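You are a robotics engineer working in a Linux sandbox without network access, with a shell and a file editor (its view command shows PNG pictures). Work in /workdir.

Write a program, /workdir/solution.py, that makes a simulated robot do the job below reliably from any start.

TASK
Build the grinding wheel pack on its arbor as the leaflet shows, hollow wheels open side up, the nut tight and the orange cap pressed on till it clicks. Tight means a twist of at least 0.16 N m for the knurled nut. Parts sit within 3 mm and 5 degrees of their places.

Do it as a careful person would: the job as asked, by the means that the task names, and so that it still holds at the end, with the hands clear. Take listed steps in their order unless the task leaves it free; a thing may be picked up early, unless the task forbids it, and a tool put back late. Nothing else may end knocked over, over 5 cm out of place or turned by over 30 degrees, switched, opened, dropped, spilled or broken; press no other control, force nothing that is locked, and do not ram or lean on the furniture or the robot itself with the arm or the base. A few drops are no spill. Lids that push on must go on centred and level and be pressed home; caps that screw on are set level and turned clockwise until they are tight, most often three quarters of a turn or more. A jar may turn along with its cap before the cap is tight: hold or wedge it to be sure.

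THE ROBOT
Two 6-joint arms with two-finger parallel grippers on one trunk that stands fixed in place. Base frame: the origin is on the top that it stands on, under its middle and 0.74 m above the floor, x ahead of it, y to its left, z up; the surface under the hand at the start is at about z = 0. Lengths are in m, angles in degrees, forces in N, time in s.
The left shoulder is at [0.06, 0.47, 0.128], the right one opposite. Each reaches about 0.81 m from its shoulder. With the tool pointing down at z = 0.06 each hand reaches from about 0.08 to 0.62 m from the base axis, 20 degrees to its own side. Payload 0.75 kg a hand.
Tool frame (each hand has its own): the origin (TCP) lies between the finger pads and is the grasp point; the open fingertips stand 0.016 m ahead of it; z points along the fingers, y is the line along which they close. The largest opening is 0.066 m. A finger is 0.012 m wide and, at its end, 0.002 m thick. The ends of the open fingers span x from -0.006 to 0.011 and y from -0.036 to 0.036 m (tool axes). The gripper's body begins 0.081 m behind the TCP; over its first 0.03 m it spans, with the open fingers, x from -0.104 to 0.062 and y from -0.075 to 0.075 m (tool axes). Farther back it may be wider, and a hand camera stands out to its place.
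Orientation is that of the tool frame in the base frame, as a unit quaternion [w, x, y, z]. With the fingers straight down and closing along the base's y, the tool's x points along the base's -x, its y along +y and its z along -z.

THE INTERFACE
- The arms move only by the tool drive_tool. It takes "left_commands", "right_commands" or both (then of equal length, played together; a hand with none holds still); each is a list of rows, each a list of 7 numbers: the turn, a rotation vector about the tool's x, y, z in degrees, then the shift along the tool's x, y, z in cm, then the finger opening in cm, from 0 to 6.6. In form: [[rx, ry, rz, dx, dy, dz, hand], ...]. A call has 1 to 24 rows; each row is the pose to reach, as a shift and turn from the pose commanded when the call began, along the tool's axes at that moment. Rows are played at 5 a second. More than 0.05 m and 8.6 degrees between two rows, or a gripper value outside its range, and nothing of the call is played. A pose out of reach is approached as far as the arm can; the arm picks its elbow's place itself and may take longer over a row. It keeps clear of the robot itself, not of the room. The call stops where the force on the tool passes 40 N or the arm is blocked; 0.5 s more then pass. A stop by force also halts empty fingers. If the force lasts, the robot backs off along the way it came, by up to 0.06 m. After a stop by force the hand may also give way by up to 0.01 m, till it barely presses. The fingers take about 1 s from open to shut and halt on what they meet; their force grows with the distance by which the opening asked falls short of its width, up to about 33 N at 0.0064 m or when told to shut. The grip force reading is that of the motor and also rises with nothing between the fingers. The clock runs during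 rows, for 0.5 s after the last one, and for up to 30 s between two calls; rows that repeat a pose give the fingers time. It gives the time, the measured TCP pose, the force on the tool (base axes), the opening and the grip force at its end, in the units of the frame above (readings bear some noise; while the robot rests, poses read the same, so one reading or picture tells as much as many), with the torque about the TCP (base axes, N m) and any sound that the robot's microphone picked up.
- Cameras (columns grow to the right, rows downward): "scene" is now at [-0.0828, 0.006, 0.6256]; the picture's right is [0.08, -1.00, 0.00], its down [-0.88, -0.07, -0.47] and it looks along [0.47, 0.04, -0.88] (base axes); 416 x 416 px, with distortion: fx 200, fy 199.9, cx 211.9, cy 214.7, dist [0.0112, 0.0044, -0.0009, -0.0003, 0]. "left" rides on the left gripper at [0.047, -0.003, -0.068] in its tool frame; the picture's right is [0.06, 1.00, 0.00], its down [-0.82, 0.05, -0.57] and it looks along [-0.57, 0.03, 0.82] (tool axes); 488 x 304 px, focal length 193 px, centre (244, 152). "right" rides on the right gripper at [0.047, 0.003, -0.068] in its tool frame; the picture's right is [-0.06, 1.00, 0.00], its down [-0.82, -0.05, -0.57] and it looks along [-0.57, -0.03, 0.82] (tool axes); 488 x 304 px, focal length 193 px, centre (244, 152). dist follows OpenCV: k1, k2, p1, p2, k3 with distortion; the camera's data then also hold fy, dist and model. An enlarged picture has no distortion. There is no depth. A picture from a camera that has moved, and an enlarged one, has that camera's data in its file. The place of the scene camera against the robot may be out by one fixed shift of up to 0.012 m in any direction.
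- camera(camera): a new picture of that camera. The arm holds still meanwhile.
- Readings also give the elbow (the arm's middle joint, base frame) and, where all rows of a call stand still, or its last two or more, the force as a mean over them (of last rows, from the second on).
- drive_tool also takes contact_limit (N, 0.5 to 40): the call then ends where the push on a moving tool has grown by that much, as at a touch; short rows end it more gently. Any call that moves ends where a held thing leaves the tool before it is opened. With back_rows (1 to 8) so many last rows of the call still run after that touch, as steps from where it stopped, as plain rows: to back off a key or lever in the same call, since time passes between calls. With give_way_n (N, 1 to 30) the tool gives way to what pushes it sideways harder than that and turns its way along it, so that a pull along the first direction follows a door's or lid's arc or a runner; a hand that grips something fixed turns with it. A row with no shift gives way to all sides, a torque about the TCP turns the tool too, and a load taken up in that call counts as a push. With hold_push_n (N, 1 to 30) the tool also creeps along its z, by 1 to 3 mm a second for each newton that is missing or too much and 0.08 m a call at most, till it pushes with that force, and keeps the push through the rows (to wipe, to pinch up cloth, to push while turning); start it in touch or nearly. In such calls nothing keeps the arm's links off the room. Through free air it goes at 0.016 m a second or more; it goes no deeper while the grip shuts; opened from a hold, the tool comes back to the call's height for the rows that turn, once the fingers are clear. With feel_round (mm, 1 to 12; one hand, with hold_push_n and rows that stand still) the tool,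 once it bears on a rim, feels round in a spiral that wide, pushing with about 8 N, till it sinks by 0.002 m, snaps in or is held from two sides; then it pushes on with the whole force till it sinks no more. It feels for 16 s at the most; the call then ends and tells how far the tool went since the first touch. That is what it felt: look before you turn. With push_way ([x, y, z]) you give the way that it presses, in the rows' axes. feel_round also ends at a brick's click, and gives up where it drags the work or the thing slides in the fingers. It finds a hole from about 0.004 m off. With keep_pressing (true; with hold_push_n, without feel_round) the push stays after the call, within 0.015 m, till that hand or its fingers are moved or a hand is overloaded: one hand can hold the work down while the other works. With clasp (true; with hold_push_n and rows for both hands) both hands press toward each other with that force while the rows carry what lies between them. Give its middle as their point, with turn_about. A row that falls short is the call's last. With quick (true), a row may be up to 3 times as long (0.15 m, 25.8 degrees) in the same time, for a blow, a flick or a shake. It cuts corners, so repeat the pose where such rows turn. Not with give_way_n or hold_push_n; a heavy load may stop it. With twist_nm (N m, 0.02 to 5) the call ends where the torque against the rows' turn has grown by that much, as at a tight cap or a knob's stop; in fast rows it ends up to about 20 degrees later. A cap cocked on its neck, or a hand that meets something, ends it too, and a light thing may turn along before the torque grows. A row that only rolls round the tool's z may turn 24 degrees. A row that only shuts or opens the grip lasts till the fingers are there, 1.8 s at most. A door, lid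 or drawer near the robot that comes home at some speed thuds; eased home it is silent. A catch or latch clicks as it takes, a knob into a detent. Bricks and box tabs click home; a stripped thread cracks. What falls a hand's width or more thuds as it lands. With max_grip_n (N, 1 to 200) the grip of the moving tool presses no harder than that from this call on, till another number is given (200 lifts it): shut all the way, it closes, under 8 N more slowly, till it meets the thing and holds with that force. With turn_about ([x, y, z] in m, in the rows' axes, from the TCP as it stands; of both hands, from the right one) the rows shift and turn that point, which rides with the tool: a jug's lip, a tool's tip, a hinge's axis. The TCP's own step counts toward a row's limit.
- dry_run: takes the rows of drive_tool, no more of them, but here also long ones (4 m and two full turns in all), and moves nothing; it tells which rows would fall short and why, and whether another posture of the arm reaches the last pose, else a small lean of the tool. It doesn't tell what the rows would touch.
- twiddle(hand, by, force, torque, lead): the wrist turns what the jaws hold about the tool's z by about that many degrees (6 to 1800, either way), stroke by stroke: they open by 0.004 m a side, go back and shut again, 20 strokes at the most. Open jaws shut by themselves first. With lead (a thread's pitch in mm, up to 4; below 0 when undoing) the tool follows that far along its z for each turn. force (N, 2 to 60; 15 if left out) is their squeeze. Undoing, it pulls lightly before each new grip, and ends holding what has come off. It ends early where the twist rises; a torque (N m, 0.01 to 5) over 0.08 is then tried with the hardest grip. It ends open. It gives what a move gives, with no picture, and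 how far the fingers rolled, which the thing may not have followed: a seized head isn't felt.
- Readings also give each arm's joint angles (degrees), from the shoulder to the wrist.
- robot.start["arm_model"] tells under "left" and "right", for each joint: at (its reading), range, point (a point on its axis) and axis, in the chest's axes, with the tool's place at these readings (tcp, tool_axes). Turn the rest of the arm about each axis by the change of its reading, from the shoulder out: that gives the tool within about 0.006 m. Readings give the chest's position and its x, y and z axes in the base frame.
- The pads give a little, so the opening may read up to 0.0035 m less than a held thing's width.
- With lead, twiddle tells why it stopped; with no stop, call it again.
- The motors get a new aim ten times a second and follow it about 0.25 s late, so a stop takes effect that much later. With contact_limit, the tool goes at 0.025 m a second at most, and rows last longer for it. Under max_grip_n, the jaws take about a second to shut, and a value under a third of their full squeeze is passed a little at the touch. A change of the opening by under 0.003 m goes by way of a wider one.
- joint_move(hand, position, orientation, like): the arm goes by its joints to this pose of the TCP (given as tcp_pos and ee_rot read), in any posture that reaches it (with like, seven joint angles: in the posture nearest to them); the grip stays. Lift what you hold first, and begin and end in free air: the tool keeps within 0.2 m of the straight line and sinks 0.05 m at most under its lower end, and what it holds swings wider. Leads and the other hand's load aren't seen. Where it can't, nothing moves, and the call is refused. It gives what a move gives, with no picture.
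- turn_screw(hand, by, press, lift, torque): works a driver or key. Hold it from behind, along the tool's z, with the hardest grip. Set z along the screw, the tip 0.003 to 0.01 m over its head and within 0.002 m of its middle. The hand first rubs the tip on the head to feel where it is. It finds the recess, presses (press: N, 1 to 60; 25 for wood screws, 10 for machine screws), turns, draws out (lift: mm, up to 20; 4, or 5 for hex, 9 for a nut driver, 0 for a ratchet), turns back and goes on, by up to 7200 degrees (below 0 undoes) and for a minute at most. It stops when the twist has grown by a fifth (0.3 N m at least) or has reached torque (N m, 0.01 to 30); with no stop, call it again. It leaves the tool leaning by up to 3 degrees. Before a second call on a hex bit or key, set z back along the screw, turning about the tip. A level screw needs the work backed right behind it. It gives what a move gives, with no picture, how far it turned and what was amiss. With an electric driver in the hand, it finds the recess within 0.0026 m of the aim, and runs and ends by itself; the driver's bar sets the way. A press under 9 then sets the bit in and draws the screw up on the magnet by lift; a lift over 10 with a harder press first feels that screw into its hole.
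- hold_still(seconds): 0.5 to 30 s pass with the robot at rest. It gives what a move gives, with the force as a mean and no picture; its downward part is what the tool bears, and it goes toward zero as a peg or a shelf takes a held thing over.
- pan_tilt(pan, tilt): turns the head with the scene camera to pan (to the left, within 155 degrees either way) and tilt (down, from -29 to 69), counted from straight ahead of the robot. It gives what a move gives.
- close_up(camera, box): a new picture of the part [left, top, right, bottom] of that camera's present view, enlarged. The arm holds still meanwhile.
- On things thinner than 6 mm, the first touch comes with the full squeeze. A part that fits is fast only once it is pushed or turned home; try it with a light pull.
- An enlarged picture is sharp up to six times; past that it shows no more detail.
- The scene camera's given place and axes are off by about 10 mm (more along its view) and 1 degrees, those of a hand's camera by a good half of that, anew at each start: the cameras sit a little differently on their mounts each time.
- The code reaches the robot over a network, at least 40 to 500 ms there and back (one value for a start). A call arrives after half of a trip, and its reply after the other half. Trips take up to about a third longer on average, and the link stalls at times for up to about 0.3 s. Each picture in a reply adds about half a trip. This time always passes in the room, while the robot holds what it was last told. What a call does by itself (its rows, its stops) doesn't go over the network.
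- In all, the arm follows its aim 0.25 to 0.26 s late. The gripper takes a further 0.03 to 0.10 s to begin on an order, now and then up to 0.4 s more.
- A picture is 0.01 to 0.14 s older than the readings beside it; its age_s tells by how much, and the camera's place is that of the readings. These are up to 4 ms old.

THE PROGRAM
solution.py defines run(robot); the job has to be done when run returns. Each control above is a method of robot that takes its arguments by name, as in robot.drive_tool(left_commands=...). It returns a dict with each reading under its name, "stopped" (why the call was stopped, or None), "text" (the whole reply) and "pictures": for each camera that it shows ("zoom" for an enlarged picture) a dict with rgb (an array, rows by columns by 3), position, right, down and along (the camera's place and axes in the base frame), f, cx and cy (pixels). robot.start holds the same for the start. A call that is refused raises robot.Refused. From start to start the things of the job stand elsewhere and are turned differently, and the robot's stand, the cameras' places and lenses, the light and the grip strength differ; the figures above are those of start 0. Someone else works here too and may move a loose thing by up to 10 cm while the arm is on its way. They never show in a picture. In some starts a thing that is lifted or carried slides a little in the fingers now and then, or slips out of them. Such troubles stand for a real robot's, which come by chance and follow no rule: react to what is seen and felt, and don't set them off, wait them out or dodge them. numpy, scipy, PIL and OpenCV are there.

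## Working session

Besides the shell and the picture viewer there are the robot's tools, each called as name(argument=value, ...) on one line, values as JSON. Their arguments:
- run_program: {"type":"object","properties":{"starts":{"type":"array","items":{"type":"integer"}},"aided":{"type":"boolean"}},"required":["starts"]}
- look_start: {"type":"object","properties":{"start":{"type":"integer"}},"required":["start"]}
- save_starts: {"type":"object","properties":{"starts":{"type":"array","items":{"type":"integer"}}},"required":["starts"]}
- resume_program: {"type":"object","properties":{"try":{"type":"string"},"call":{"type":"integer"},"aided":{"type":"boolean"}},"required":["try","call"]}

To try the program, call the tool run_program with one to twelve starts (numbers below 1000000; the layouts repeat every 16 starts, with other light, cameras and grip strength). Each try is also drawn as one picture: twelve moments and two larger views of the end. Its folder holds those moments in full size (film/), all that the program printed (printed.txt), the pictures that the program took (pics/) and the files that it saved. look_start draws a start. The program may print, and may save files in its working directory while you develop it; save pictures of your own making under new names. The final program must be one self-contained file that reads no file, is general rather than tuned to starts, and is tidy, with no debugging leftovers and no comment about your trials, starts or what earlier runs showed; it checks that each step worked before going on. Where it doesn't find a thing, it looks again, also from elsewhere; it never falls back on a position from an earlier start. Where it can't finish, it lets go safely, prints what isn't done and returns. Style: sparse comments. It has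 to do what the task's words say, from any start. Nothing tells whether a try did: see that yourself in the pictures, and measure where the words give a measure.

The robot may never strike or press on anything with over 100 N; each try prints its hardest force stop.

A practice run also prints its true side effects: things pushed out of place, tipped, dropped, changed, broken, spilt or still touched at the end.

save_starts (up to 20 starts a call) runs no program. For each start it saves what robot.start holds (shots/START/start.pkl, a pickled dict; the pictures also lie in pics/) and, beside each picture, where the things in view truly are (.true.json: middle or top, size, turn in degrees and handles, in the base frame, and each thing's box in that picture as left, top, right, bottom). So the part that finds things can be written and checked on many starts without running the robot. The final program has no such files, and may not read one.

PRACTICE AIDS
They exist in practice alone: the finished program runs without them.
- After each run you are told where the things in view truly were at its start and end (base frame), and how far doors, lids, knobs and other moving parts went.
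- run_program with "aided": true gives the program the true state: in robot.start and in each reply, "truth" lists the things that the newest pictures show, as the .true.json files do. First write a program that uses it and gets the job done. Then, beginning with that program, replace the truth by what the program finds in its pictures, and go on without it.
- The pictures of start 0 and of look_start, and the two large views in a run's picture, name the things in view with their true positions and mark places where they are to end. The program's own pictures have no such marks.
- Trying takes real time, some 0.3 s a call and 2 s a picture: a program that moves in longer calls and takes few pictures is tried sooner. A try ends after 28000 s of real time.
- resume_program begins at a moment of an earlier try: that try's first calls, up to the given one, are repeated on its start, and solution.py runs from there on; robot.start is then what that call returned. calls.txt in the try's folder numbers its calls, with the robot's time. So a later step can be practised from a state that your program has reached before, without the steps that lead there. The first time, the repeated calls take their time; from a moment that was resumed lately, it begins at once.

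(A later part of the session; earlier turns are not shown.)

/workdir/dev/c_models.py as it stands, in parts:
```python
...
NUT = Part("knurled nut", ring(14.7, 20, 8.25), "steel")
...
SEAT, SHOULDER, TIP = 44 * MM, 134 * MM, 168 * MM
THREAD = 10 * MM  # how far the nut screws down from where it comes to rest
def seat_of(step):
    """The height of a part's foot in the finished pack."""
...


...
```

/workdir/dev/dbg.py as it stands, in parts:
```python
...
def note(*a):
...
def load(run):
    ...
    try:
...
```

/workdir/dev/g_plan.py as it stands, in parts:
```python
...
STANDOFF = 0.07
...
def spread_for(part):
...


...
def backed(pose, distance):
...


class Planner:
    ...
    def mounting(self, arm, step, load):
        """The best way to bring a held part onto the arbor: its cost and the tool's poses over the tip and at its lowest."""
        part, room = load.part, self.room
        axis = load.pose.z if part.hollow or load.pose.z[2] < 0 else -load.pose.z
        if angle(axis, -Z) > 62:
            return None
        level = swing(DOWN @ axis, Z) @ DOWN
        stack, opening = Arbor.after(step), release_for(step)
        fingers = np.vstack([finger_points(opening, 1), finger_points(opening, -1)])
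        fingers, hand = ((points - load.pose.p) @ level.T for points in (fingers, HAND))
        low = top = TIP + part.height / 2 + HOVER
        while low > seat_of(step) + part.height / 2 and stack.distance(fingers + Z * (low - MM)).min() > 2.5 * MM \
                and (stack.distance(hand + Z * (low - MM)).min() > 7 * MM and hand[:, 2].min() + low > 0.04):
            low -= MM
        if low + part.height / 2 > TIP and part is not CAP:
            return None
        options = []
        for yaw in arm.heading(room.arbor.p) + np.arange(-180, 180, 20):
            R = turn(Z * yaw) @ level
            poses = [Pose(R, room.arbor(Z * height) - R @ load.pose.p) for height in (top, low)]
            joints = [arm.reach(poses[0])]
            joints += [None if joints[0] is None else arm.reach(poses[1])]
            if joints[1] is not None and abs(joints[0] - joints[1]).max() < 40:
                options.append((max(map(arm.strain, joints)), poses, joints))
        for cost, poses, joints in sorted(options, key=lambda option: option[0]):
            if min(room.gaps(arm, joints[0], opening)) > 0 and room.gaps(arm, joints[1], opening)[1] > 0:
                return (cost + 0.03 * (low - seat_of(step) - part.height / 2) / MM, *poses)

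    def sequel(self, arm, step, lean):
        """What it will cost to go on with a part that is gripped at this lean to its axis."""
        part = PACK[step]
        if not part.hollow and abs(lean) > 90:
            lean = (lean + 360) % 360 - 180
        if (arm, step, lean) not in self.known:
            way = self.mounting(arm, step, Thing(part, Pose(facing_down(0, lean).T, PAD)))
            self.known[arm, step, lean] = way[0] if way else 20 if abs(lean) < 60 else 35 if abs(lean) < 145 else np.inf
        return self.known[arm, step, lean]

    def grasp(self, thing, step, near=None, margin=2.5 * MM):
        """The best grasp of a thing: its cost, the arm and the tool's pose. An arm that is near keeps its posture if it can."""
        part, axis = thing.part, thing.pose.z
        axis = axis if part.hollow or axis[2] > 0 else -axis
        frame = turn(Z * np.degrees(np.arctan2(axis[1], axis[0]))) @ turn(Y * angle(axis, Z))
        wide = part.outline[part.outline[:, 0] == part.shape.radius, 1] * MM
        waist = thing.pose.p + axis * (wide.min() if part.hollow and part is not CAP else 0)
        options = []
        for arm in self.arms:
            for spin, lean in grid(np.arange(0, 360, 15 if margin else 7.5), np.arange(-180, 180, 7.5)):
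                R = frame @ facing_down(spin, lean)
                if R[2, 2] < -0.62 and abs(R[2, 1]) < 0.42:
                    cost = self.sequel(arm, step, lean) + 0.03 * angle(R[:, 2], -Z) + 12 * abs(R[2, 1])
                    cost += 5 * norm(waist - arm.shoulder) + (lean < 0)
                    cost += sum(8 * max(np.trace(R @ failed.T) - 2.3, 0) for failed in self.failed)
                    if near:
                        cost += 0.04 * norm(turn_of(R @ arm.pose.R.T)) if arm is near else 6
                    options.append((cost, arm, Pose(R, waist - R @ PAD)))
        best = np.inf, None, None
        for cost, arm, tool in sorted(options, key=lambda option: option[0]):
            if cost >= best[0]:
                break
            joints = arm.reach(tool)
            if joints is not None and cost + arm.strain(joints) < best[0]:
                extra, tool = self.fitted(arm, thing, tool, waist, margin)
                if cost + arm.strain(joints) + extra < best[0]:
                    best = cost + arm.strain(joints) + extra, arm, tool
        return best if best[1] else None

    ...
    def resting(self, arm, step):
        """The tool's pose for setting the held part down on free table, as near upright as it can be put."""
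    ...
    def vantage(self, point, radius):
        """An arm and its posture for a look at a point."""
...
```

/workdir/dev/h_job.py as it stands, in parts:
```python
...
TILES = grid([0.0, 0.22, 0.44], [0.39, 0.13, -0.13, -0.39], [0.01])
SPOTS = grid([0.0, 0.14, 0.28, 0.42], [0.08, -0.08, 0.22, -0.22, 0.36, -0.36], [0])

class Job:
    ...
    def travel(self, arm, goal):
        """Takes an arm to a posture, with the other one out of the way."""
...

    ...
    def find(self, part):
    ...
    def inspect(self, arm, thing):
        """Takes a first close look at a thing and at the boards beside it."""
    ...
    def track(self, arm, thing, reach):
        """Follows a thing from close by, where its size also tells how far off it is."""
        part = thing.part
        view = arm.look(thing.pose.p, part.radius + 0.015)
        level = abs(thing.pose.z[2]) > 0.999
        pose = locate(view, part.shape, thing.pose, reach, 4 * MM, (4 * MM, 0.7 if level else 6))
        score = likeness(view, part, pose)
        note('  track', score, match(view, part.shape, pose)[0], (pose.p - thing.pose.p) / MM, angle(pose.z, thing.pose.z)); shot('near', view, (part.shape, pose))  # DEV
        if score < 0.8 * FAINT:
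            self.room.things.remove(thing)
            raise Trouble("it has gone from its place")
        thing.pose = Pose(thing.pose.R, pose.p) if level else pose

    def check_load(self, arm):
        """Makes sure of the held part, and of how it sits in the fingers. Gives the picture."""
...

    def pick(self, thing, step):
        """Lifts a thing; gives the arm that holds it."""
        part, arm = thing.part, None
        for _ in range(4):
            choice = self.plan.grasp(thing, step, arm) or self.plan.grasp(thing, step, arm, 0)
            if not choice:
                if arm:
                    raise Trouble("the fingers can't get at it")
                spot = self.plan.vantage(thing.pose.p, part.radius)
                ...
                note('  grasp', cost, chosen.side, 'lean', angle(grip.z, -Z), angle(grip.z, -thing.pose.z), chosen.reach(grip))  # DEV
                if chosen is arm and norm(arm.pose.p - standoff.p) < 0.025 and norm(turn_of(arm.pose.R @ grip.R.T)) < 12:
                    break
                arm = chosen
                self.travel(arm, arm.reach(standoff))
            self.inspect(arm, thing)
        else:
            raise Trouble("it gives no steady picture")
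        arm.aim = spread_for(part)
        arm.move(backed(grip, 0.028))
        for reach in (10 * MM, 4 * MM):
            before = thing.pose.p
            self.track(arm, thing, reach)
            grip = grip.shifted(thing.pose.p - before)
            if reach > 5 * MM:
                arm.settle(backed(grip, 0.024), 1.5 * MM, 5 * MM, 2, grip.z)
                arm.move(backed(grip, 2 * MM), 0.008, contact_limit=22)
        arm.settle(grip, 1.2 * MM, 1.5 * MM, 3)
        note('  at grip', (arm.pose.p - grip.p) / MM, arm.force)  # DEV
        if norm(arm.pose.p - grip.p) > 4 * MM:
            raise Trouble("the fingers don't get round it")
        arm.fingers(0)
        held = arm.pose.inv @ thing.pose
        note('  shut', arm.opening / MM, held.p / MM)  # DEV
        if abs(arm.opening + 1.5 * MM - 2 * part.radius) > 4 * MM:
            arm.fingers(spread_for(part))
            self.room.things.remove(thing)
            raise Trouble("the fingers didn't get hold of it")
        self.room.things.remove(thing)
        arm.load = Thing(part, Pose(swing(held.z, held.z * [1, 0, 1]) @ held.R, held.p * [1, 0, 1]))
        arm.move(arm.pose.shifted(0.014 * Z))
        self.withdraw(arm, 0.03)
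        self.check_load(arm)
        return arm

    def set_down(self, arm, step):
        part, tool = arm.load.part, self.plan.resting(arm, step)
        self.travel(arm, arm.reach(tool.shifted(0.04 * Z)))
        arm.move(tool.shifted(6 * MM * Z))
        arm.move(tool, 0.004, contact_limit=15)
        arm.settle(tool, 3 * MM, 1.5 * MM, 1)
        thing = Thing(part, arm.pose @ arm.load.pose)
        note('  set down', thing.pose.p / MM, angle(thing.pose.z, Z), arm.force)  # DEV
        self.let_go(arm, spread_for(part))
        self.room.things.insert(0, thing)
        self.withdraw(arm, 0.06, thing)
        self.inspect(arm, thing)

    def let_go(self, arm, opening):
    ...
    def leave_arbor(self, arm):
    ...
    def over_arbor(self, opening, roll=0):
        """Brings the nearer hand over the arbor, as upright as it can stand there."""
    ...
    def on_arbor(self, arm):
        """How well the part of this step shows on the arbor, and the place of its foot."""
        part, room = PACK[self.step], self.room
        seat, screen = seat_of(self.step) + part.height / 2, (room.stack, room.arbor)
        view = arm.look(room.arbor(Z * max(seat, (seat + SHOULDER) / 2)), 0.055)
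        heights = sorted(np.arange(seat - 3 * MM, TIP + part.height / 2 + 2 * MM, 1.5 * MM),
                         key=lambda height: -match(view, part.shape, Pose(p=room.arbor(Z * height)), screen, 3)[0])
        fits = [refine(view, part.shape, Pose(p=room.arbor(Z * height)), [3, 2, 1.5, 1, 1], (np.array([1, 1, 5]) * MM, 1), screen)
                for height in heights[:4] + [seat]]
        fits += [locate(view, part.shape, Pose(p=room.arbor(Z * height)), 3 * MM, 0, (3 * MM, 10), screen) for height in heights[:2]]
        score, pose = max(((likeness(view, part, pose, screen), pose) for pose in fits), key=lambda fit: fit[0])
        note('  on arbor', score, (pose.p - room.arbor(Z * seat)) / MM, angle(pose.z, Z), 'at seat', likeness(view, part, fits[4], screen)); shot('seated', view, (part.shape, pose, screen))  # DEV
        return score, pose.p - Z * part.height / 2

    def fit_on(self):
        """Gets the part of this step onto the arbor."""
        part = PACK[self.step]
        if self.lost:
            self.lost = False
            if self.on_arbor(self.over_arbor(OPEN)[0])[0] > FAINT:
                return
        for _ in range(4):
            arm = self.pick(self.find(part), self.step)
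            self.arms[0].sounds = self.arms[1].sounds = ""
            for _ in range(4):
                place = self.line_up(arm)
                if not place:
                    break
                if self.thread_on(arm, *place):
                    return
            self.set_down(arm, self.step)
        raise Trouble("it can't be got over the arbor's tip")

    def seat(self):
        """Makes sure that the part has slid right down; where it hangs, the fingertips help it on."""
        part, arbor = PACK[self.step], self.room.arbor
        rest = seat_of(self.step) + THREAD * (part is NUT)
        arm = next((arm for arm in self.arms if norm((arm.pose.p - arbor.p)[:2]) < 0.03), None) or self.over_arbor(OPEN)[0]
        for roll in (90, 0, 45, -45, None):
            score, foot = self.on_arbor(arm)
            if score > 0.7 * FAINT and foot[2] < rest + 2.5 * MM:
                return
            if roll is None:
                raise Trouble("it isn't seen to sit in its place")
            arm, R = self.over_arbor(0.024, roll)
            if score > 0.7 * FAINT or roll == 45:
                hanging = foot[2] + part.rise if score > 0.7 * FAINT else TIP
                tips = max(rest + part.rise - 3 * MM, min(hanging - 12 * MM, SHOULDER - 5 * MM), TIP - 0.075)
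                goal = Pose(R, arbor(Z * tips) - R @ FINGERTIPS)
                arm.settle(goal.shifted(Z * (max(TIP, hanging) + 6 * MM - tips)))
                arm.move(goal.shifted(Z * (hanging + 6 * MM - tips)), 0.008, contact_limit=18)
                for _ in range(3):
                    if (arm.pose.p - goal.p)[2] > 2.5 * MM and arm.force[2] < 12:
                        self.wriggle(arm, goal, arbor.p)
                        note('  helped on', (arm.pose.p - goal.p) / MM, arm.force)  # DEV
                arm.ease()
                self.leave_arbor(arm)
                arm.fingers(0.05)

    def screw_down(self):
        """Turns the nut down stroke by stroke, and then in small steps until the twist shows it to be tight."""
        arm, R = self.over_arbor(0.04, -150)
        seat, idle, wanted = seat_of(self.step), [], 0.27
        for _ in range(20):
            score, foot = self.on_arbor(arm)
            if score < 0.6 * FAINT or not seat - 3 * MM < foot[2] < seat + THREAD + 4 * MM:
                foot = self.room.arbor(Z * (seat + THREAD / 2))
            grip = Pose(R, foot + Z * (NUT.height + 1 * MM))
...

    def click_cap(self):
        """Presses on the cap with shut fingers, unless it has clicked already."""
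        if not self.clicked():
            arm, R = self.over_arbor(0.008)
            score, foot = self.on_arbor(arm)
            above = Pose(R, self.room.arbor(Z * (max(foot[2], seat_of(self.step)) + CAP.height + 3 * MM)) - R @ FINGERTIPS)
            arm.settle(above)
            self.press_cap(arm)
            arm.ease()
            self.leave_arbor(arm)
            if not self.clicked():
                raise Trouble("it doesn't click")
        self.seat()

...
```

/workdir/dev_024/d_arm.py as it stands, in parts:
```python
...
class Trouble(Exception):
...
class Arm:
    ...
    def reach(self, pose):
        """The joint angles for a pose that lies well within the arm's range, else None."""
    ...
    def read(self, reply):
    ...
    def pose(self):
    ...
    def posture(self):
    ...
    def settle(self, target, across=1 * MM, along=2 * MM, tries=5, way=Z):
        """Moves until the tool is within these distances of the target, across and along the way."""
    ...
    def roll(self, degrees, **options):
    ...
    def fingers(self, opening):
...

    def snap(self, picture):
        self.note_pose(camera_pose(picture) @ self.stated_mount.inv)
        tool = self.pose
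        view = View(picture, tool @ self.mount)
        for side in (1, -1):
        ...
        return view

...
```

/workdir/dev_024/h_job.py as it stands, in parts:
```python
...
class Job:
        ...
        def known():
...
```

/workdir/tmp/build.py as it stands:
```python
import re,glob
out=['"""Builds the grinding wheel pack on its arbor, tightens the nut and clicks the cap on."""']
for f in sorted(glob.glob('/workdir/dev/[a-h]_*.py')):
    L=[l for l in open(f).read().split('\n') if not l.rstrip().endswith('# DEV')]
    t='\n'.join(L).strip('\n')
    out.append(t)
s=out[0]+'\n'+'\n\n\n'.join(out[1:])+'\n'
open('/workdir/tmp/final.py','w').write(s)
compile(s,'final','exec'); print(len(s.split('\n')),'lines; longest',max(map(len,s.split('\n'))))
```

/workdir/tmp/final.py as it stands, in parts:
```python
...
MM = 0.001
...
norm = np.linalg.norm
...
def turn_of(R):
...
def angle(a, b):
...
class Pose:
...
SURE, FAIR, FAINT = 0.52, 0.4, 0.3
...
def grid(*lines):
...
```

```bash
cd /workdir && cat > tmp/calls.py <<'E'
import sys; sys.path.insert(0,'/workdir/dev')
from dbg import load
import numpy as np
L=load(sys.argv[1]); h=sys.argv[2]
for i in range(int(sys.argv[3]),int(sys.argv[4])):
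    n,k,r=L[i]
    if n=='drive_tool' and h+'_commands' in k: print(i,len(k[h+'_commands']),np.round(k[h+'_commands'][-1],1),np.round(np.array(r[h+'_tcp_pos'])*1000,1),round(r[h+'_opening']*1000,1),r[h+'_ft_force'],r[h+'_ft_torque'][2],r[h+'_joint angles'][-1],r.get('heard') or '',(r['stopped'] or '')[:70])
E
python3 tmp/calls.py runs/028_start35 right 400 442; python3 tmp/mk.py tmp/m.png 3 0.5 runs/028_start35/dbg/04{07,30,41}_seated.jpg
```

```text
400 1 [ 0.9  0.5  0.1 -0.7 -0.4 -0.6  4. ] [125.5 -15.6 161.8] 40.3 [2.0, 7.3, 0.5] 0.06 -146.9  
401 1 [-0.4  0.5  0.3 -0.   0.2 -0.   4. ] [125.  -16.5 162.3] 40.3 [1.0, 7.0, 0.8] 0.05 -146.2  
402 1 [0. 0. 5. 0. 0. 0. 4.] [125.3 -16.6 162.2] 40.3 [1.5, 8.1, 2.0] 0.03 -141.5  
403 2 [0. 0. 0. 0. 0. 0. 0.] [125.8 -17.3 162.2] 28.5 [1.3, 10.1, 2.1] 0.03 -141.5  
404 11 [  -0.   -0. -110.    0.    0.    0.    0.] [126.4 -17.1 161.5] 28.5 [2.0, 3.1, 0.1] 0.07 108.0  
405 2 [0. 0. 0. 0. 0. 0. 4.] [125.5 -18.8 162. ] 40.3 [0.8, 1.5, -1.1] 0.05 108.9  
406 11 [  0.    0.  104.6   0.    0.    0.    4. ] [124.  -18.5 162. ] 40.3 [0.9, 2.6, -0.4] -0.04 -146.2  
408 1 [-0.1 -1.   0.2  0.9  0.1  0.7  4. ] [128.3 -15.5 161.2] 40.3 [-2.1, -8.2, -3.0] -0.04 -146.8  
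409 1 [ 0.5  1.  -0.3 -0.8 -0.3 -0.6  4. ] [124.3 -14.9 161.4] 40.3 [1.8, 9.0, 0.5] 0.04 -146.7  
410 1 [-0.4 -0.5  0.9  0.   0.6  0.   4. ] [125.  -17.6 162. ] 40.3 [1.2, 9.2, 0.8] 0.02 -146.4  
411 1 [0. 0. 5. 0. 0. 0. 4.] [125.5 -18.7 162.2] 40.3 [1.6, 5.8, 0.3] 0.06 -141.9  
412 2 [0. 0. 0. 0. 0. 0. 0.] [125.1 -17.8 162.7] 28.9 [0.8, 9.6, 0.4] 0.1 -141.3  
413 11 [  -0.   -0. -110.    0.    0.    0.    0.] [117.2 -20.1 162.7] 25.5 [-1.1, -2.6, -0.2] -0.4 64.0  stopped in row 10 (right hand): the torque grew by the amount asked; t
414 1 [0. 0. 4. 0. 0. 0. 0.] [116.1 -19.6 162.3] 25.2 [-1.5, 0.0, 0.2] 0.1 66.6  
415 1 [0. 0. 4. 0. 0. 0. 0.] [115.4 -19.6 162.5] 24.4 [-0.7, -0.3, -0.5] 0.18 70.3  
416 1 [0. 0. 4. 0. 0. 0. 0.] [114.4 -19.1 162.4] 24.1 [-2.4, -0.4, 0.4] 0.18 74.5  
417 1 [0. 0. 4. 0. 0. 0. 0.] [105.8 -21.  162.6] 0.0 [-3.4, -3.6, 1.6] 0.01 78.8  
418 1 [0. 0. 4. 0. 0. 0. 0.] [105.9 -21.2 162.7] 0.0 [-1.1, -1.6, -0.8] -0.06 79.0  stopped in row 1 (right hand): the held thing left the tool; the comma
419 1 [0. 0. 4. 0. 0. 0. 0.] [105.6 -21.2 162.7] 0.0 [0.2, -0.6, 0.3] 0.07 82.4  
420 1 [0. 0. 4. 0. 0. 0. 0.] [105.5 -21.1 162.7] 0.0 [-0.5, 0.2, -0.6] 0.07 86.5  
421 1 [0. 0. 4. 0. 0. 0. 0.] [104.9 -20.9 162.9] 0.0 [0.2, 0.5, -0.2] 0.06 90.6  
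422 1 [0. 0. 4. 0. 0. 0. 0.] [104.5 -20.8 162.9] 0.0 [-0.6, -0.8, 0.5] 0.08 94.4  
423 1 [0. 0. 4. 0. 0. 0. 0.] [104.3 -20.4 162.4] 0.0 [-0.4, 0.7, 1.0] 0.02 98.4  
424 1 [0. 0. 4. 0. 0. 0. 0.] [104.  -20.8 162.4] 0.0 [-0.1, -1.5, -0.1] 0.04 102.4  
425 1 [0. 0. 4. 0. 0. 0. 0.] [104.  -21.5 162.7] 0.0 [-1.4, -4.4, -1.3] 0.07 106.4  
426 1 [0. 0. 4. 0. 0. 0. 0.] [103.8 -21.1 162.8] 0.0 [-1.3, -2.5, -0.6] 0.05 110.4  
427 1 [0. 0. 4. 0. 0. 0. 0.] [103.4 -20.4 162.9] 0.0 [-0.6, 0.5, 1.1] 0.06 114.5  
428 2 [0. 0. 0. 0. 0. 0. 4.] [100.5 -21.5 163.2] 40.0 [-0.6, -2.8, -1.5] 0.02 114.7  
429 12 [ 0.   0.  98.9  0.   0.   0.   4. ] [118.6 -40.6 164. ] 37.0 [2.9, 5.3, 1.7] -0.03 -22.4  stopped in row 8 (right hand): the force on the tool passed its limit 
431 20 [  4.6   0.2 -97.5  -2.   -1.1   1.2   4. ] [116.7 -23.8 156.8] 40.3 [-0.1, -2.5, 7.3] -0.14 -117.8  
432 6 [  3.1   1.3 -27.4   1.   -0.6  -0.8   4. ] [121.1 -15.5 158. ] 40.0 [-0.8, -7.4, -2.6] -0.04 -146.5  
433 1 [-0.8 -0.1  0.7 -0.5  0.8 -0.5  4. ] [122.9 -19.3 156.9] 40.0 [1.2, 8.7, 0.4] 0.04 -146.7  
434 1 [ 0.7  1.   0.4  0.4 -0.2 -0.7  4. ] [124.2 -18.7 160.7] 40.0 [-0.2, -0.2, -2.5] 0.06 -146.2  
435 1 [0. 0. 5. 0. 0. 0. 4.] [124.7 -18.5 162.1] 40.0 [-0.6, -1.0, -3.2] 0.04 -141.5  
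436 2 [0. 0. 0. 0. 0. 0. 0.] [124.9 -17.9 163.2] 28.9 [-0.1, -0.4, -0.4] 0.04 -141.3  
437 11 [  -0.   -0. -110.    0.    0.    0.    0.] [127.1 -17.3 162.4] 28.5 [-0.8, 0.2, 0.2] -0.2 107.8  stopped in row 11 (right hand): the torque grew by the amount asked; t
438 1 [0. 0. 4. 0. 0. 0. 0.] [127.1 -17.4 162.4] 28.5 [0.5, -2.0, 0.2] 0.36 110.5  
439 2 [0. 0. 0. 0. 0. 0. 4.] [127.1 -17.4 162.4] 39.6 [-0.2, -0.4, 0.1] 0.05 111.2  
440 2 [-0.1  0.   0.2 -0.2 -0.1 -3.8  4. ] [127.3 -18.5 194.2] 39.6 [-0.4, -3.1, -2.3] -0.02 111.2  
```

View /workdir/tmp/m.png

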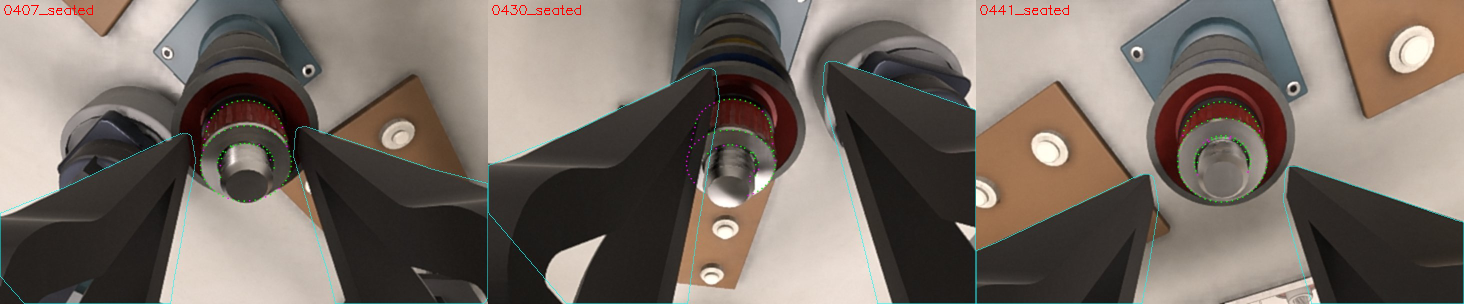

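```bash
cd /workdir && awk -F'[][ ]' '$2>=55 && $2<=104' runs/028_start37/out.txt | grep -v -e settle -e rival | cut -c1-130 | head -42; echo; awk -F'[][ ]' '$2>=271 && $2<=281' runs/028_start33/out.txt | grep -v -e settle | cut -c1-130;
```

```text
[57 105s]   in hand 0.61 [ 6.2 -0.1  8.6] 0.33 free 0.61 [6.2 0.  8.7] 0.56 was [ 4.8 -0.   8.8] 39.8
[60 112s]   in hand 0.38 [ 6.4 -0.4  8.5] 0.33 free 0.5 [ 6.2 -0.   9. ] 1.97 was [ 6.2 -0.1  8.6] 39.8
[60 112s]   arbor offset [ 1.5 -0.  -0.5] 0.59
[62 115s]   over tip [0.4 0.1 6.7] [-1.   1.9 -3.5]
[63 117s]   lowered False 154.0 156.12 [ 0.8 -1. ] [4.2 8.1 0.9] 39.8
[64 119s]   lowered False 140.0 136.46 [-0.2 -0.1] [0.3 1.  1.7] 39.8
[65 122s]   lowered True 120.0 118.61 [ 1.3 -1.9] [-1.1 -4.2 -0.1] 39.8
[66 124s]   lowered False 90.7 92.24 [ 0.7 -1.5] [-1.  -2.3  2.2] 39.8
[69 127s]   on arbor 0.43 [ 0.2 -1.5  5. ] 7.97 at seat 0.32
[74 141s]    stopped stopped in row 15 (right hand): the force on the tool changed by as much as was asked; the
[77 144s]   on arbor 0.31 [ 0.1 -0.3 13. ] 6.49 at seat 0.25
[89 164s]   on arbor 0.42 [-0.2 -0.9  4.9] 8.02 at seat 0.32
[94 177s]    stopped stopped in row 15 (right hand): the force on the tool changed by as much as was asked; the
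[97 180s]   on arbor 0.41 [ 0.1 -1.1  8.6] 8.27 at seat 0.28

[271 502s]   on arbor 0.67 [-0.1 -0.7 -1.2] 0.61 at seat 0.67
[271 502s] STEP 8 clamp collar
[271 502s]   grasp 5.32 left lean 0.82 0.0 [ 64.6  -4.  136.4  -0.9  47.  -70.8]
[275 515s]   inspect clamp collar 0.54 2.55 alike 0.55 1.87
[275 515s]     rival 0.24 [-3.  -0.3  6.4]
[275 515s]     rested [173.7 236.4  22.4] 0.0 0.52
[275 515s]   grasp 4.96 left lean 22.5 22.5 [  47.2   -6.5  142.6   32.6   44.  -102.2]
[277 518s]   inspect clamp collar 0.58 1.25 alike 0.58 1.08
[277 518s]     rival 0.16 [-1.1 -1.4 -2.2]
[277 518s]     rested [173.7 236.4  22.3] 0.0 0.53
[277 518s]   grasp 4.94 left lean 22.5 22.5 [ 48.8  -9.6 146.   33.6  37.8 -88.6]
[279 521s]   inspect clamp collar 0.63 2.01 alike 0.63 1.85
[279 521s]     rival 0.18 [-0.9 -1.5 -2.6]
[279 521s]     rested [173.7 237.1  22.3] 0.0 0.53
[279 521s]   grasp 3.16 left lean 0.0 0.0 [ 64.5  -4.1 136.   -0.   48.1 -49.9]
[281 524s]   inspect clamp collar 0.53 4.43 alike 0.53 2.32
[281 524s]     rival 0.26 [-0.2 -1.2 -0.9]
[281 524s]     rested [173.5 236.1  22.4] 0.0 0.5
[281 524s] TROUBLE it gives no steady picture
```

```bash
cd /workdir && awk -F'[][ ]' '$2>=430 && $2<=492' runs/028_start32/out.txt | grep -v -e settle -e rival | cut -c1-130 | head -42; ls runs/028_start32/dbg | tail -22 | tr '\n' ' '; ls runs/028_start37/dbg | head -24 | tr '\n' ' '
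```

```text
[431 715s]   inspect orange cap 0.53 89.69 alike 0.53 89.56
[431 715s]     rested [ 119.5 -122.2   11.2] 89.56 0.43
[431 715s]   grasp 4.48 right lean 29.56 60.0 [80.7 31.2 91.6 -0.5 86.8 -0.9]
[433 719s]   inspect orange cap 0.56 89.72 alike 0.56 89.7
[433 719s]     rested [ 120.6 -120.7   11. ] 89.7 0.54
[433 719s]   grasp 4.5 right lean 29.7 60.0 [80.5 31.6 91.  -0.6 87.2 -1. ]
[435 721s]   track 0.53 0.75 [-0.2 -0.5 -0.5] 1.49
[437 723s]   track 0.46 0.71 [-0.3  0.1  0.5] 1.4
[439 725s]   at grip [-0.9  0.2  0.7] [-1.4 -7.1 -0.3]
[440 726s]   shut 21.0 [3.  0.  9.7]
[443 728s]   in hand 0.33 [ 3.2  1.2 10. ] 0.03 free 0.33 [ 3.3  0.6 10.1] 0.64 was [3.  0.  9.7] 21.0
[446 736s]   in hand 0.23 [ 2.8  3.4 10.5] 0.18 free 0.34 [5.9 2.5 8. ] 6.49 was [ 3.2  1.2 10. ] 21.0
[446 736s]   arbor offset [-0.5  0.1 -0.2] 0.23
[448 738s]   over tip [-0.8  0.5  5.3] [1.5 1.6 1.8]
[449 742s]   lowered True 158.71 166.3 [ 0.9 -2.6] [6.7 4.  2.5] 21.0
[450 744s]   lowered True 158.71 168.13 [ 0.3 -0.8] [7.4 6.3 2.3] 21.0
[451 748s]    stopped stopped in row 9 (right hand): the force on the tool changed by as much as was asked; the 
[451 748s]   lowered True 158.71 166.54 [ 1.2 -1.8] [1.8 0.8 1.5] 21.0
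[455 754s]   set down [ 113.8 -120.    12.1] 20.43 [-0.3  0.6  3. ]
[458 757s]   inspect orange cap 0.4 0.46 alike 0.27 15.48
[458 757s]     rested [ 117.6 -118.3    7.9] 0.0 0.37
[458 757s]   grasp 3.63 right lean 7.5 7.5 [ 81.    9.1 122.   -0.7  41.5   3.9]
[461 764s]   inspect orange cap 0.71 0.67 alike 0.71 0.66
[461 764s]     rested [ 117.6 -116.7    7.9] 0.0 0.67
[461 764s]   grasp 3.79 right lean 7.5 7.5 [ 80.7   9.3 121.7   0.2  41.6  -1.3]
[463 766s]   track 0.56 0.72 [-0.4  0.1 -0.8] 0.22
[467 770s]   track 0.67 0.78 [ 0.3 -0.1  0.3] 0.21
[470 773s]   at grip [ 0.4  0.5 -0. ] [-0.4  1.3  3.2]
[471 774s]   shut 20.5 [ 3.1  1.  10.5]
[474 776s]   in hand 0.49 [ 3.3  0.8 10.5] 0.23 free 0.51 [ 3.2  0.6 10.7] 0.72 was [ 3.1  0.  10.5] 20.5
[476 780s]   in hand 0.37 [3.9 1.3 9.6] 0.25 free 0.44 [ 3.4  0.7 10.5] 0.13 was [ 3.3  0.8 10.5] 20.5
[476 780s]   arbor offset [-0.3 -0.9 -0.4] 0.6
[479 783s]   over tip [0.4 0.4 8.1] [3.3 8.4 4.1]
[480 787s]   lowered True 160.05 161.98 [-1.   0.2] [ 4.5 10.3  2.4] 20.5
[481 787s]    press [  0.1   0.9 180.3] [4.7 8.6 3.9]
[482 788s]    press [ -0.    1.  180.2] [4.2 6.7 6.9]
[483 789s]    press [ -0.1   1.  180.2] [2.  4.3 8.8]
[484 790s]    press [ -0.2   0.9 180.2] [2.7 5.3 8.3]
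[485 791s]    press [ -0.2   0.9 180.1] [ 2.4  3.  10.5]
[486 792s]    heard snap
[486 792s]    press [ -0.4   0.5 179.2] [ 1.9  4.7 12.2]
[491 796s]   on arbor 0.63 [-0.3 -0.5 -0.3] 0.13 at seat 0.63
0396_seated.jpg 0409_seated.jpg 0411_far.jpg 0414_far.jpg 0416_near.jpg 0419_near.jpg 0425_held.jpg 0431_far.jpg 0433_far.jpg 0435_near.jpg 0437_near.jpg 0443_held.jpg 0446_held.jpg 0446_over.jpg 0458_far.jpg 0461_far.jpg 0463_near.jpg 0467_near.jpg 0474_held.jpg 0476_held.jpg 0476_over.jpg 0491_seated.jpg 0008_arbor.jpg 0010_arbor.jpg 0013_arbor.jpg 0016_arbor.jpg 0018_arbor.jpg 0021_arbor.jpg 0023_arbor.jpg 0025_arbor.jpg 0027_arbor.jpg 0044_far.jpg 0046_near.jpg 0050_near.jpg 0057_held.jpg 0060_held.jpg 0060_over.jpg 0069_seated.jpg 0077_seated.jpg 0089_seated.jpg 0097_seated.jpg 0106_seated.jpg 0109_far.jpg 0111_near.jpg 0113_near.jpg 0118_held.jpg 
```

```bash
cd /workdir && python3 tmp/mk.py tmp/m.png 3 0.5 runs/028_start37/dbg/0{069,077,089,097,106}_seated.jpg runs/028_start32/dbg/0446_held.jpg; awk -F'[][ ]' '$2>=97 && $2<=108' runs/028_start37/out.txt | cut -c1-130; python3 tmp/calls.py runs/028_start37 right 70 77
```

```text
[97 180s]   on arbor 0.41 [ 0.1 -1.1  8.6] 8.27 at seat 0.28
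[100 187s]    settle [ 1.9 -1.3 -0.5] [-0.4 -0.1 -0. ] [-0.6 -2.1  0. ]
[101 188s]    settle [ 0.2  0.3 -0.7] [-0.1  0.2 -0.1] [ 3.4  6.7 -0.2]
[106 198s]   on arbor 0.4 [0.3 0.3 0.4] 0.24 at seat 0.4
[106 198s] STEP 1 flat wheel
[106 198s]   grasp 7.82 left lean 8.33 7.5 [ 67.3  19.  104.3  -7.7  51.3  45.7]
70 16 [ 5.5  4.9 89.1  0.8  0.4 -0.1  5.5] [263.3  -6.8 199.4] 55.0 [-3.1, -10.7, -4.5] 0.08 87.8  
71 2 [0.  0.  0.  0.  0.  0.  2.4] [263.8  -5.8 199. ] 23.8 [-1.0, -2.5, 0.0] 0.06 87.9  
72 1 [-0.9  0.7  0.5 -0.6 -0.4  0.2  2.4] [264.   -7.8 189. ] 23.8 [4.1, 11.8, 3.0] -0.01 87.9  
73 1 [-0.3 -0.5  0.1 -0.3  0.1  0.   2.4] [266.6  -8.  188.9] 23.8 [5.4, 11.4, 3.6] -0.1 87.6  
74 15 [ 1.9 -0.2 -0.4  0.6 -0.3 12.3  2.4] [268.2  -6.3  94.9] 23.8 [-0.8, -2.5, -1.3] 0.01 87.8  stopped in row 15 (right hand): the force on the tool changed by as mu
75 6 [ -0.6  -0.   -0.1  -0.2   0.4 -10.7   2.4] [267.6  -6.6 204.2] 23.8 [-5.0, -9.8, -2.9] -0.06 87.8  
76 2 [0. 0. 0. 0. 0. 0. 5.] [267.6  -6.7 204.4] 49.9 [-3.2, -6.1, -2.0] 0.03 87.8  
```

View /workdir/tmp/m.png

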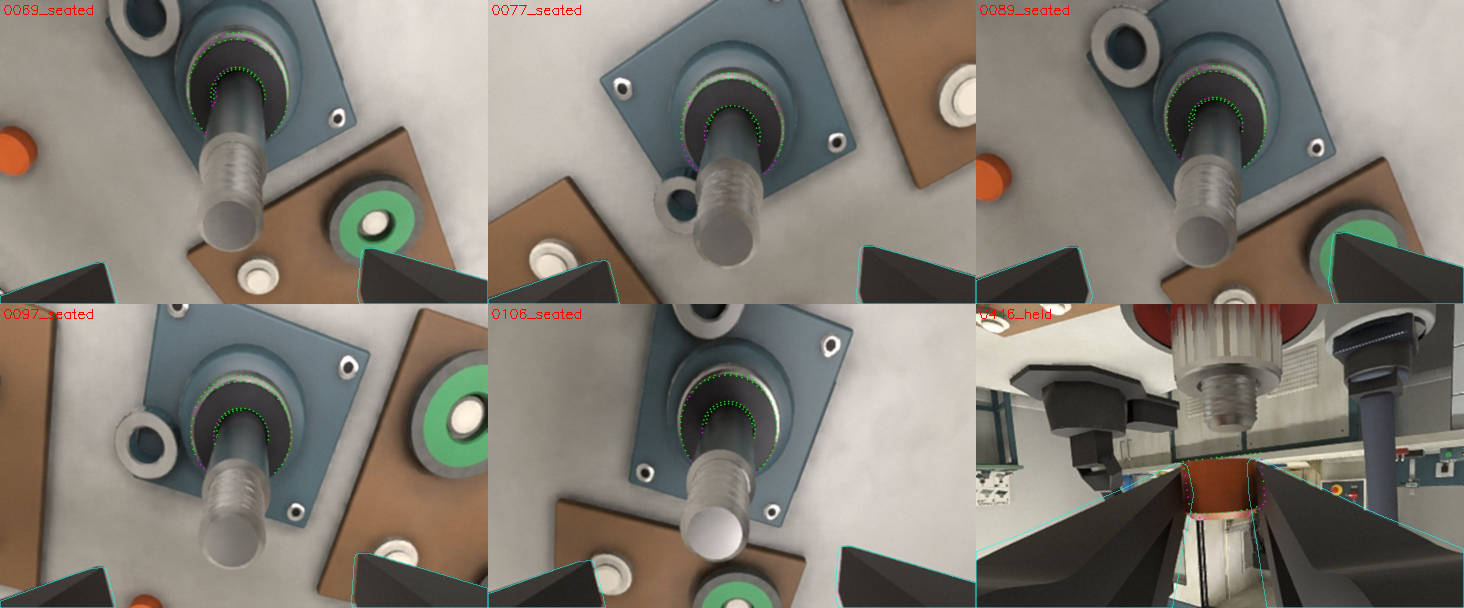

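```bash
cd /workdir && python3 - <<'E'
p='/workdir/dev/h_job.py'; s=open(p).read()
# pick
a=s.index("    def pick("); b=s.index("        arm.aim = spread_for(part)\n")
s=s[:a]+'''    def approach(self, thing):
        """Brings a hand before a thing, looking at it anew until grasp and picture agree. Gives the arm and the grasp."""
        arm, steady = None, False
        for looks in range(5):
            choice = self.plan.grasp(thing, self.step, arm) or self.plan.grasp(thing, self.step, arm, 0)
            if choice:
                chosen, grip = choice
                standoff = backed(grip, STANDOFF)
                note('  grasp', chosen.side, 'lean', angle(grip.z, -Z), angle(grip.z, -thing.pose.z), chosen.reach(grip))  # DEV
                if chosen is arm and norm(arm.pose.p - standoff.p) < 0.025 and norm(turn_of(arm.pose.R @ grip.R.T)) < 12:
                    return arm, grip
                self.travel(chosen, chosen.reach(standoff))
                if chosen is arm and steady:
                    return arm, grip
                arm = chosen
            else:
                spot = None if arm else self.plan.vantage(thing.pose.p, thing.part.radius)
                if not spot:
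                    raise Trouble("the fingers can't get at it")
                arm = spot[0]
                self.travel(*spot)
            before = thing.pose
            self.inspect(arm, thing)
            steady = looks and norm(thing.pose.p - before.p) < 3 * MM and abs(thing.pose.z @ before.z) > 0.99
        raise Trouble("it gives no steady picture")

    def pick(self, thing):
        """Lifts a thing; gives the arm that holds it."""
        part = thing.part
        arm, grip = self.approach(thing)
'''+s[b:]
s=s.replace("self.pick(self.find(part), self.step)","self.pick(self.find(part))")
s=s.replace("def set_down(self, arm, step):","def set_down(self, arm):").replace("self.plan.resting(arm, step)","self.plan.resting(arm, self.step)").replace("self.set_down(arm, self.step)","self.set_down(arm)")
s=s.replace('''        if abs(arm.opening + 1.5 * MM - 2 * part.radius) > 4 * MM:
            arm.fingers(spread_for(part))
            self.room.things.remove(thing)
            raise Trouble("the fingers didn't get hold of it")
        self.room.things.remove(thing)
''','''        self.room.things.remove(thing)
        if not arm.spans(part):
            arm.fingers(spread_for(part))
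            raise Trouble("the fingers didn't get hold of it")
''')
# on_arbor
s=s.replace('''        heights = sorted(np.arange(seat - 3 * MM, TIP + part.height / 2 + 2 * MM, 1.5 * MM),
''','''        heights = sorted(np.arange(max(seat - 3 * MM, SHOULDER - 8 * MM), TIP + part.height / 2 + 2 * MM, 1.5 * MM),
''')
s=s.replace('''"""How well the part of this step shows on the arbor, and the place of its foot."""''','''"""How well the part of this step shows on the arbor, seated or caught higher up, and the place of its foot."""''')
s=s.replace("if score > 0.7 * FAINT and foot[2] < rest + 2.5 * MM:","if score > 0.7 * FAINT and foot[2] < max(rest + 2.5 * MM, SHOULDER - 16 * MM):")
s=s.replace("SHOULDER - 5 * MM), TIP - 0.075)","SHOULDER - 5 * MM))")
# nut
a=s.index("    def screw_down("); b=s.index("    def click_cap(")
s=s[:a]+'''    def tighten(self, arm, idle, wanted):
        """Turns the gripped nut in small steps; gives the highest twist beyond that of the idle wrist."""
        width, twist = arm.opening, 0
        for _ in range(16):
            if twist >= wanted or arm.opening < width - 1.5 * MM or arm.roll(4):
                break
            twist = max(twist, arm.torque[2] - idle)
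            note('   twist', arm.posture[5], arm.torque[2] * 10, idle * 10, arm.opening / MM)  # DEV
        return twist

    def screw_down(self):
        """Runs the nut down stroke by stroke, and tightens it with a fresh grip once it resists."""
        arm, R = self.over_arbor(0.04, -150)
        seat, idle, snug, wanted = seat_of(self.step), [], False, TIGHT
        for _ in range(24):
            score, foot = self.on_arbor(arm)
            if score < FAINT or not seat - 3 * MM < foot[2] < seat + THREAD + 4 * MM:
                foot = self.room.arbor(Z * (seat + THREAD / 2))
            centre = foot + Z * (NUT.height + 1 * MM)
            arm.settle(Pose(R, centre), 1.2 * MM, 2 * MM, 3)
            arm.roll(5)
            idle.append(arm.torque[2])
            arm.fingers(0)
            if not arm.spans(NUT):
                raise Trouble("the fingers don't get hold of it")
            start, twist = arm.posture[5], 0
            if snug:
                twist = self.tighten(arm, np.median(idle), wanted)
                snug = twist > TIGHT / 2
            else:
                snug = bool(arm.roll(250, twist_nm=0.1))
                idle += [] if snug else [arm.torque[2]]
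            note('  stroke', start, arm.posture[5], np.array(idle[-2:]) * 10, arm.force, snug, (arm.pose.p - centre) / MM)  # DEV
            self.let_go(arm, 0.04)
            if not arm.settle(Pose(arm.pose.R, centre), 3 * MM, 4 * MM, 3):
                raise Trouble("the hand doesn't stay over it")
            if twist >= wanted:
                self.leave_arbor(arm)
                if self.on_arbor(arm)[1][2] > seat + 5 * MM:
                    raise Trouble("it is tight but stands too high")
                return
            if twist > TIGHT / 2:
                wanted = max(wanted - 0.03, 0.21)
            arm.roll(-abs(arm.posture[5] - start) - 5)
        raise Trouble("it doesn't get tight")

'''+s[b:]
s=s.replace('''SPOTS = grid(''','''TIGHT = 0.27  # N m; well over the 0.16 that is asked, as the reading bears friction
SPOTS = grid(''')
open(p,'w').write(s)

p='/workdir/dev/d_arm.py'; s=open(p).read()
s=s.replace('''    def snap(self, picture):''','''    def spans(self, part):
        """Whether the shut fingers stand as far apart as the part is wide."""
        return abs(self.opening + 1 * MM - 2 * part.radius) < 4 * MM

    def snap(self, picture):''')
open(p,'w').write(s)

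p='/workdir/dev/g_plan.py'; s=open(p).read()
s=s.replace("if angle(axis, -Z) > 62:","if angle(axis, -Z) > 48:")
s=s.replace('''            self.known[arm, step, lean] = way[0] if way else 20 if abs(lean) < 60 else 35 if abs(lean) < 145 else np.inf
''','''            regrip = 20 if abs(lean) < 62 else 35 if abs(lean) < 145 else np.inf
            self.known[arm, step, lean] = way[0] if way else regrip
''')
s=s.replace("return best if best[1] else None","return best[1:] if best[1] else None")
s=s.replace('"""The best grasp of a thing: its cost, the arm and the tool\'s pose.','"""The best grasp of a thing: the arm and the tool\'s pose.')
open(p,'w').write(s)
E
python3 tmp/build.py
```

```text
1659 lines; longest 140
```

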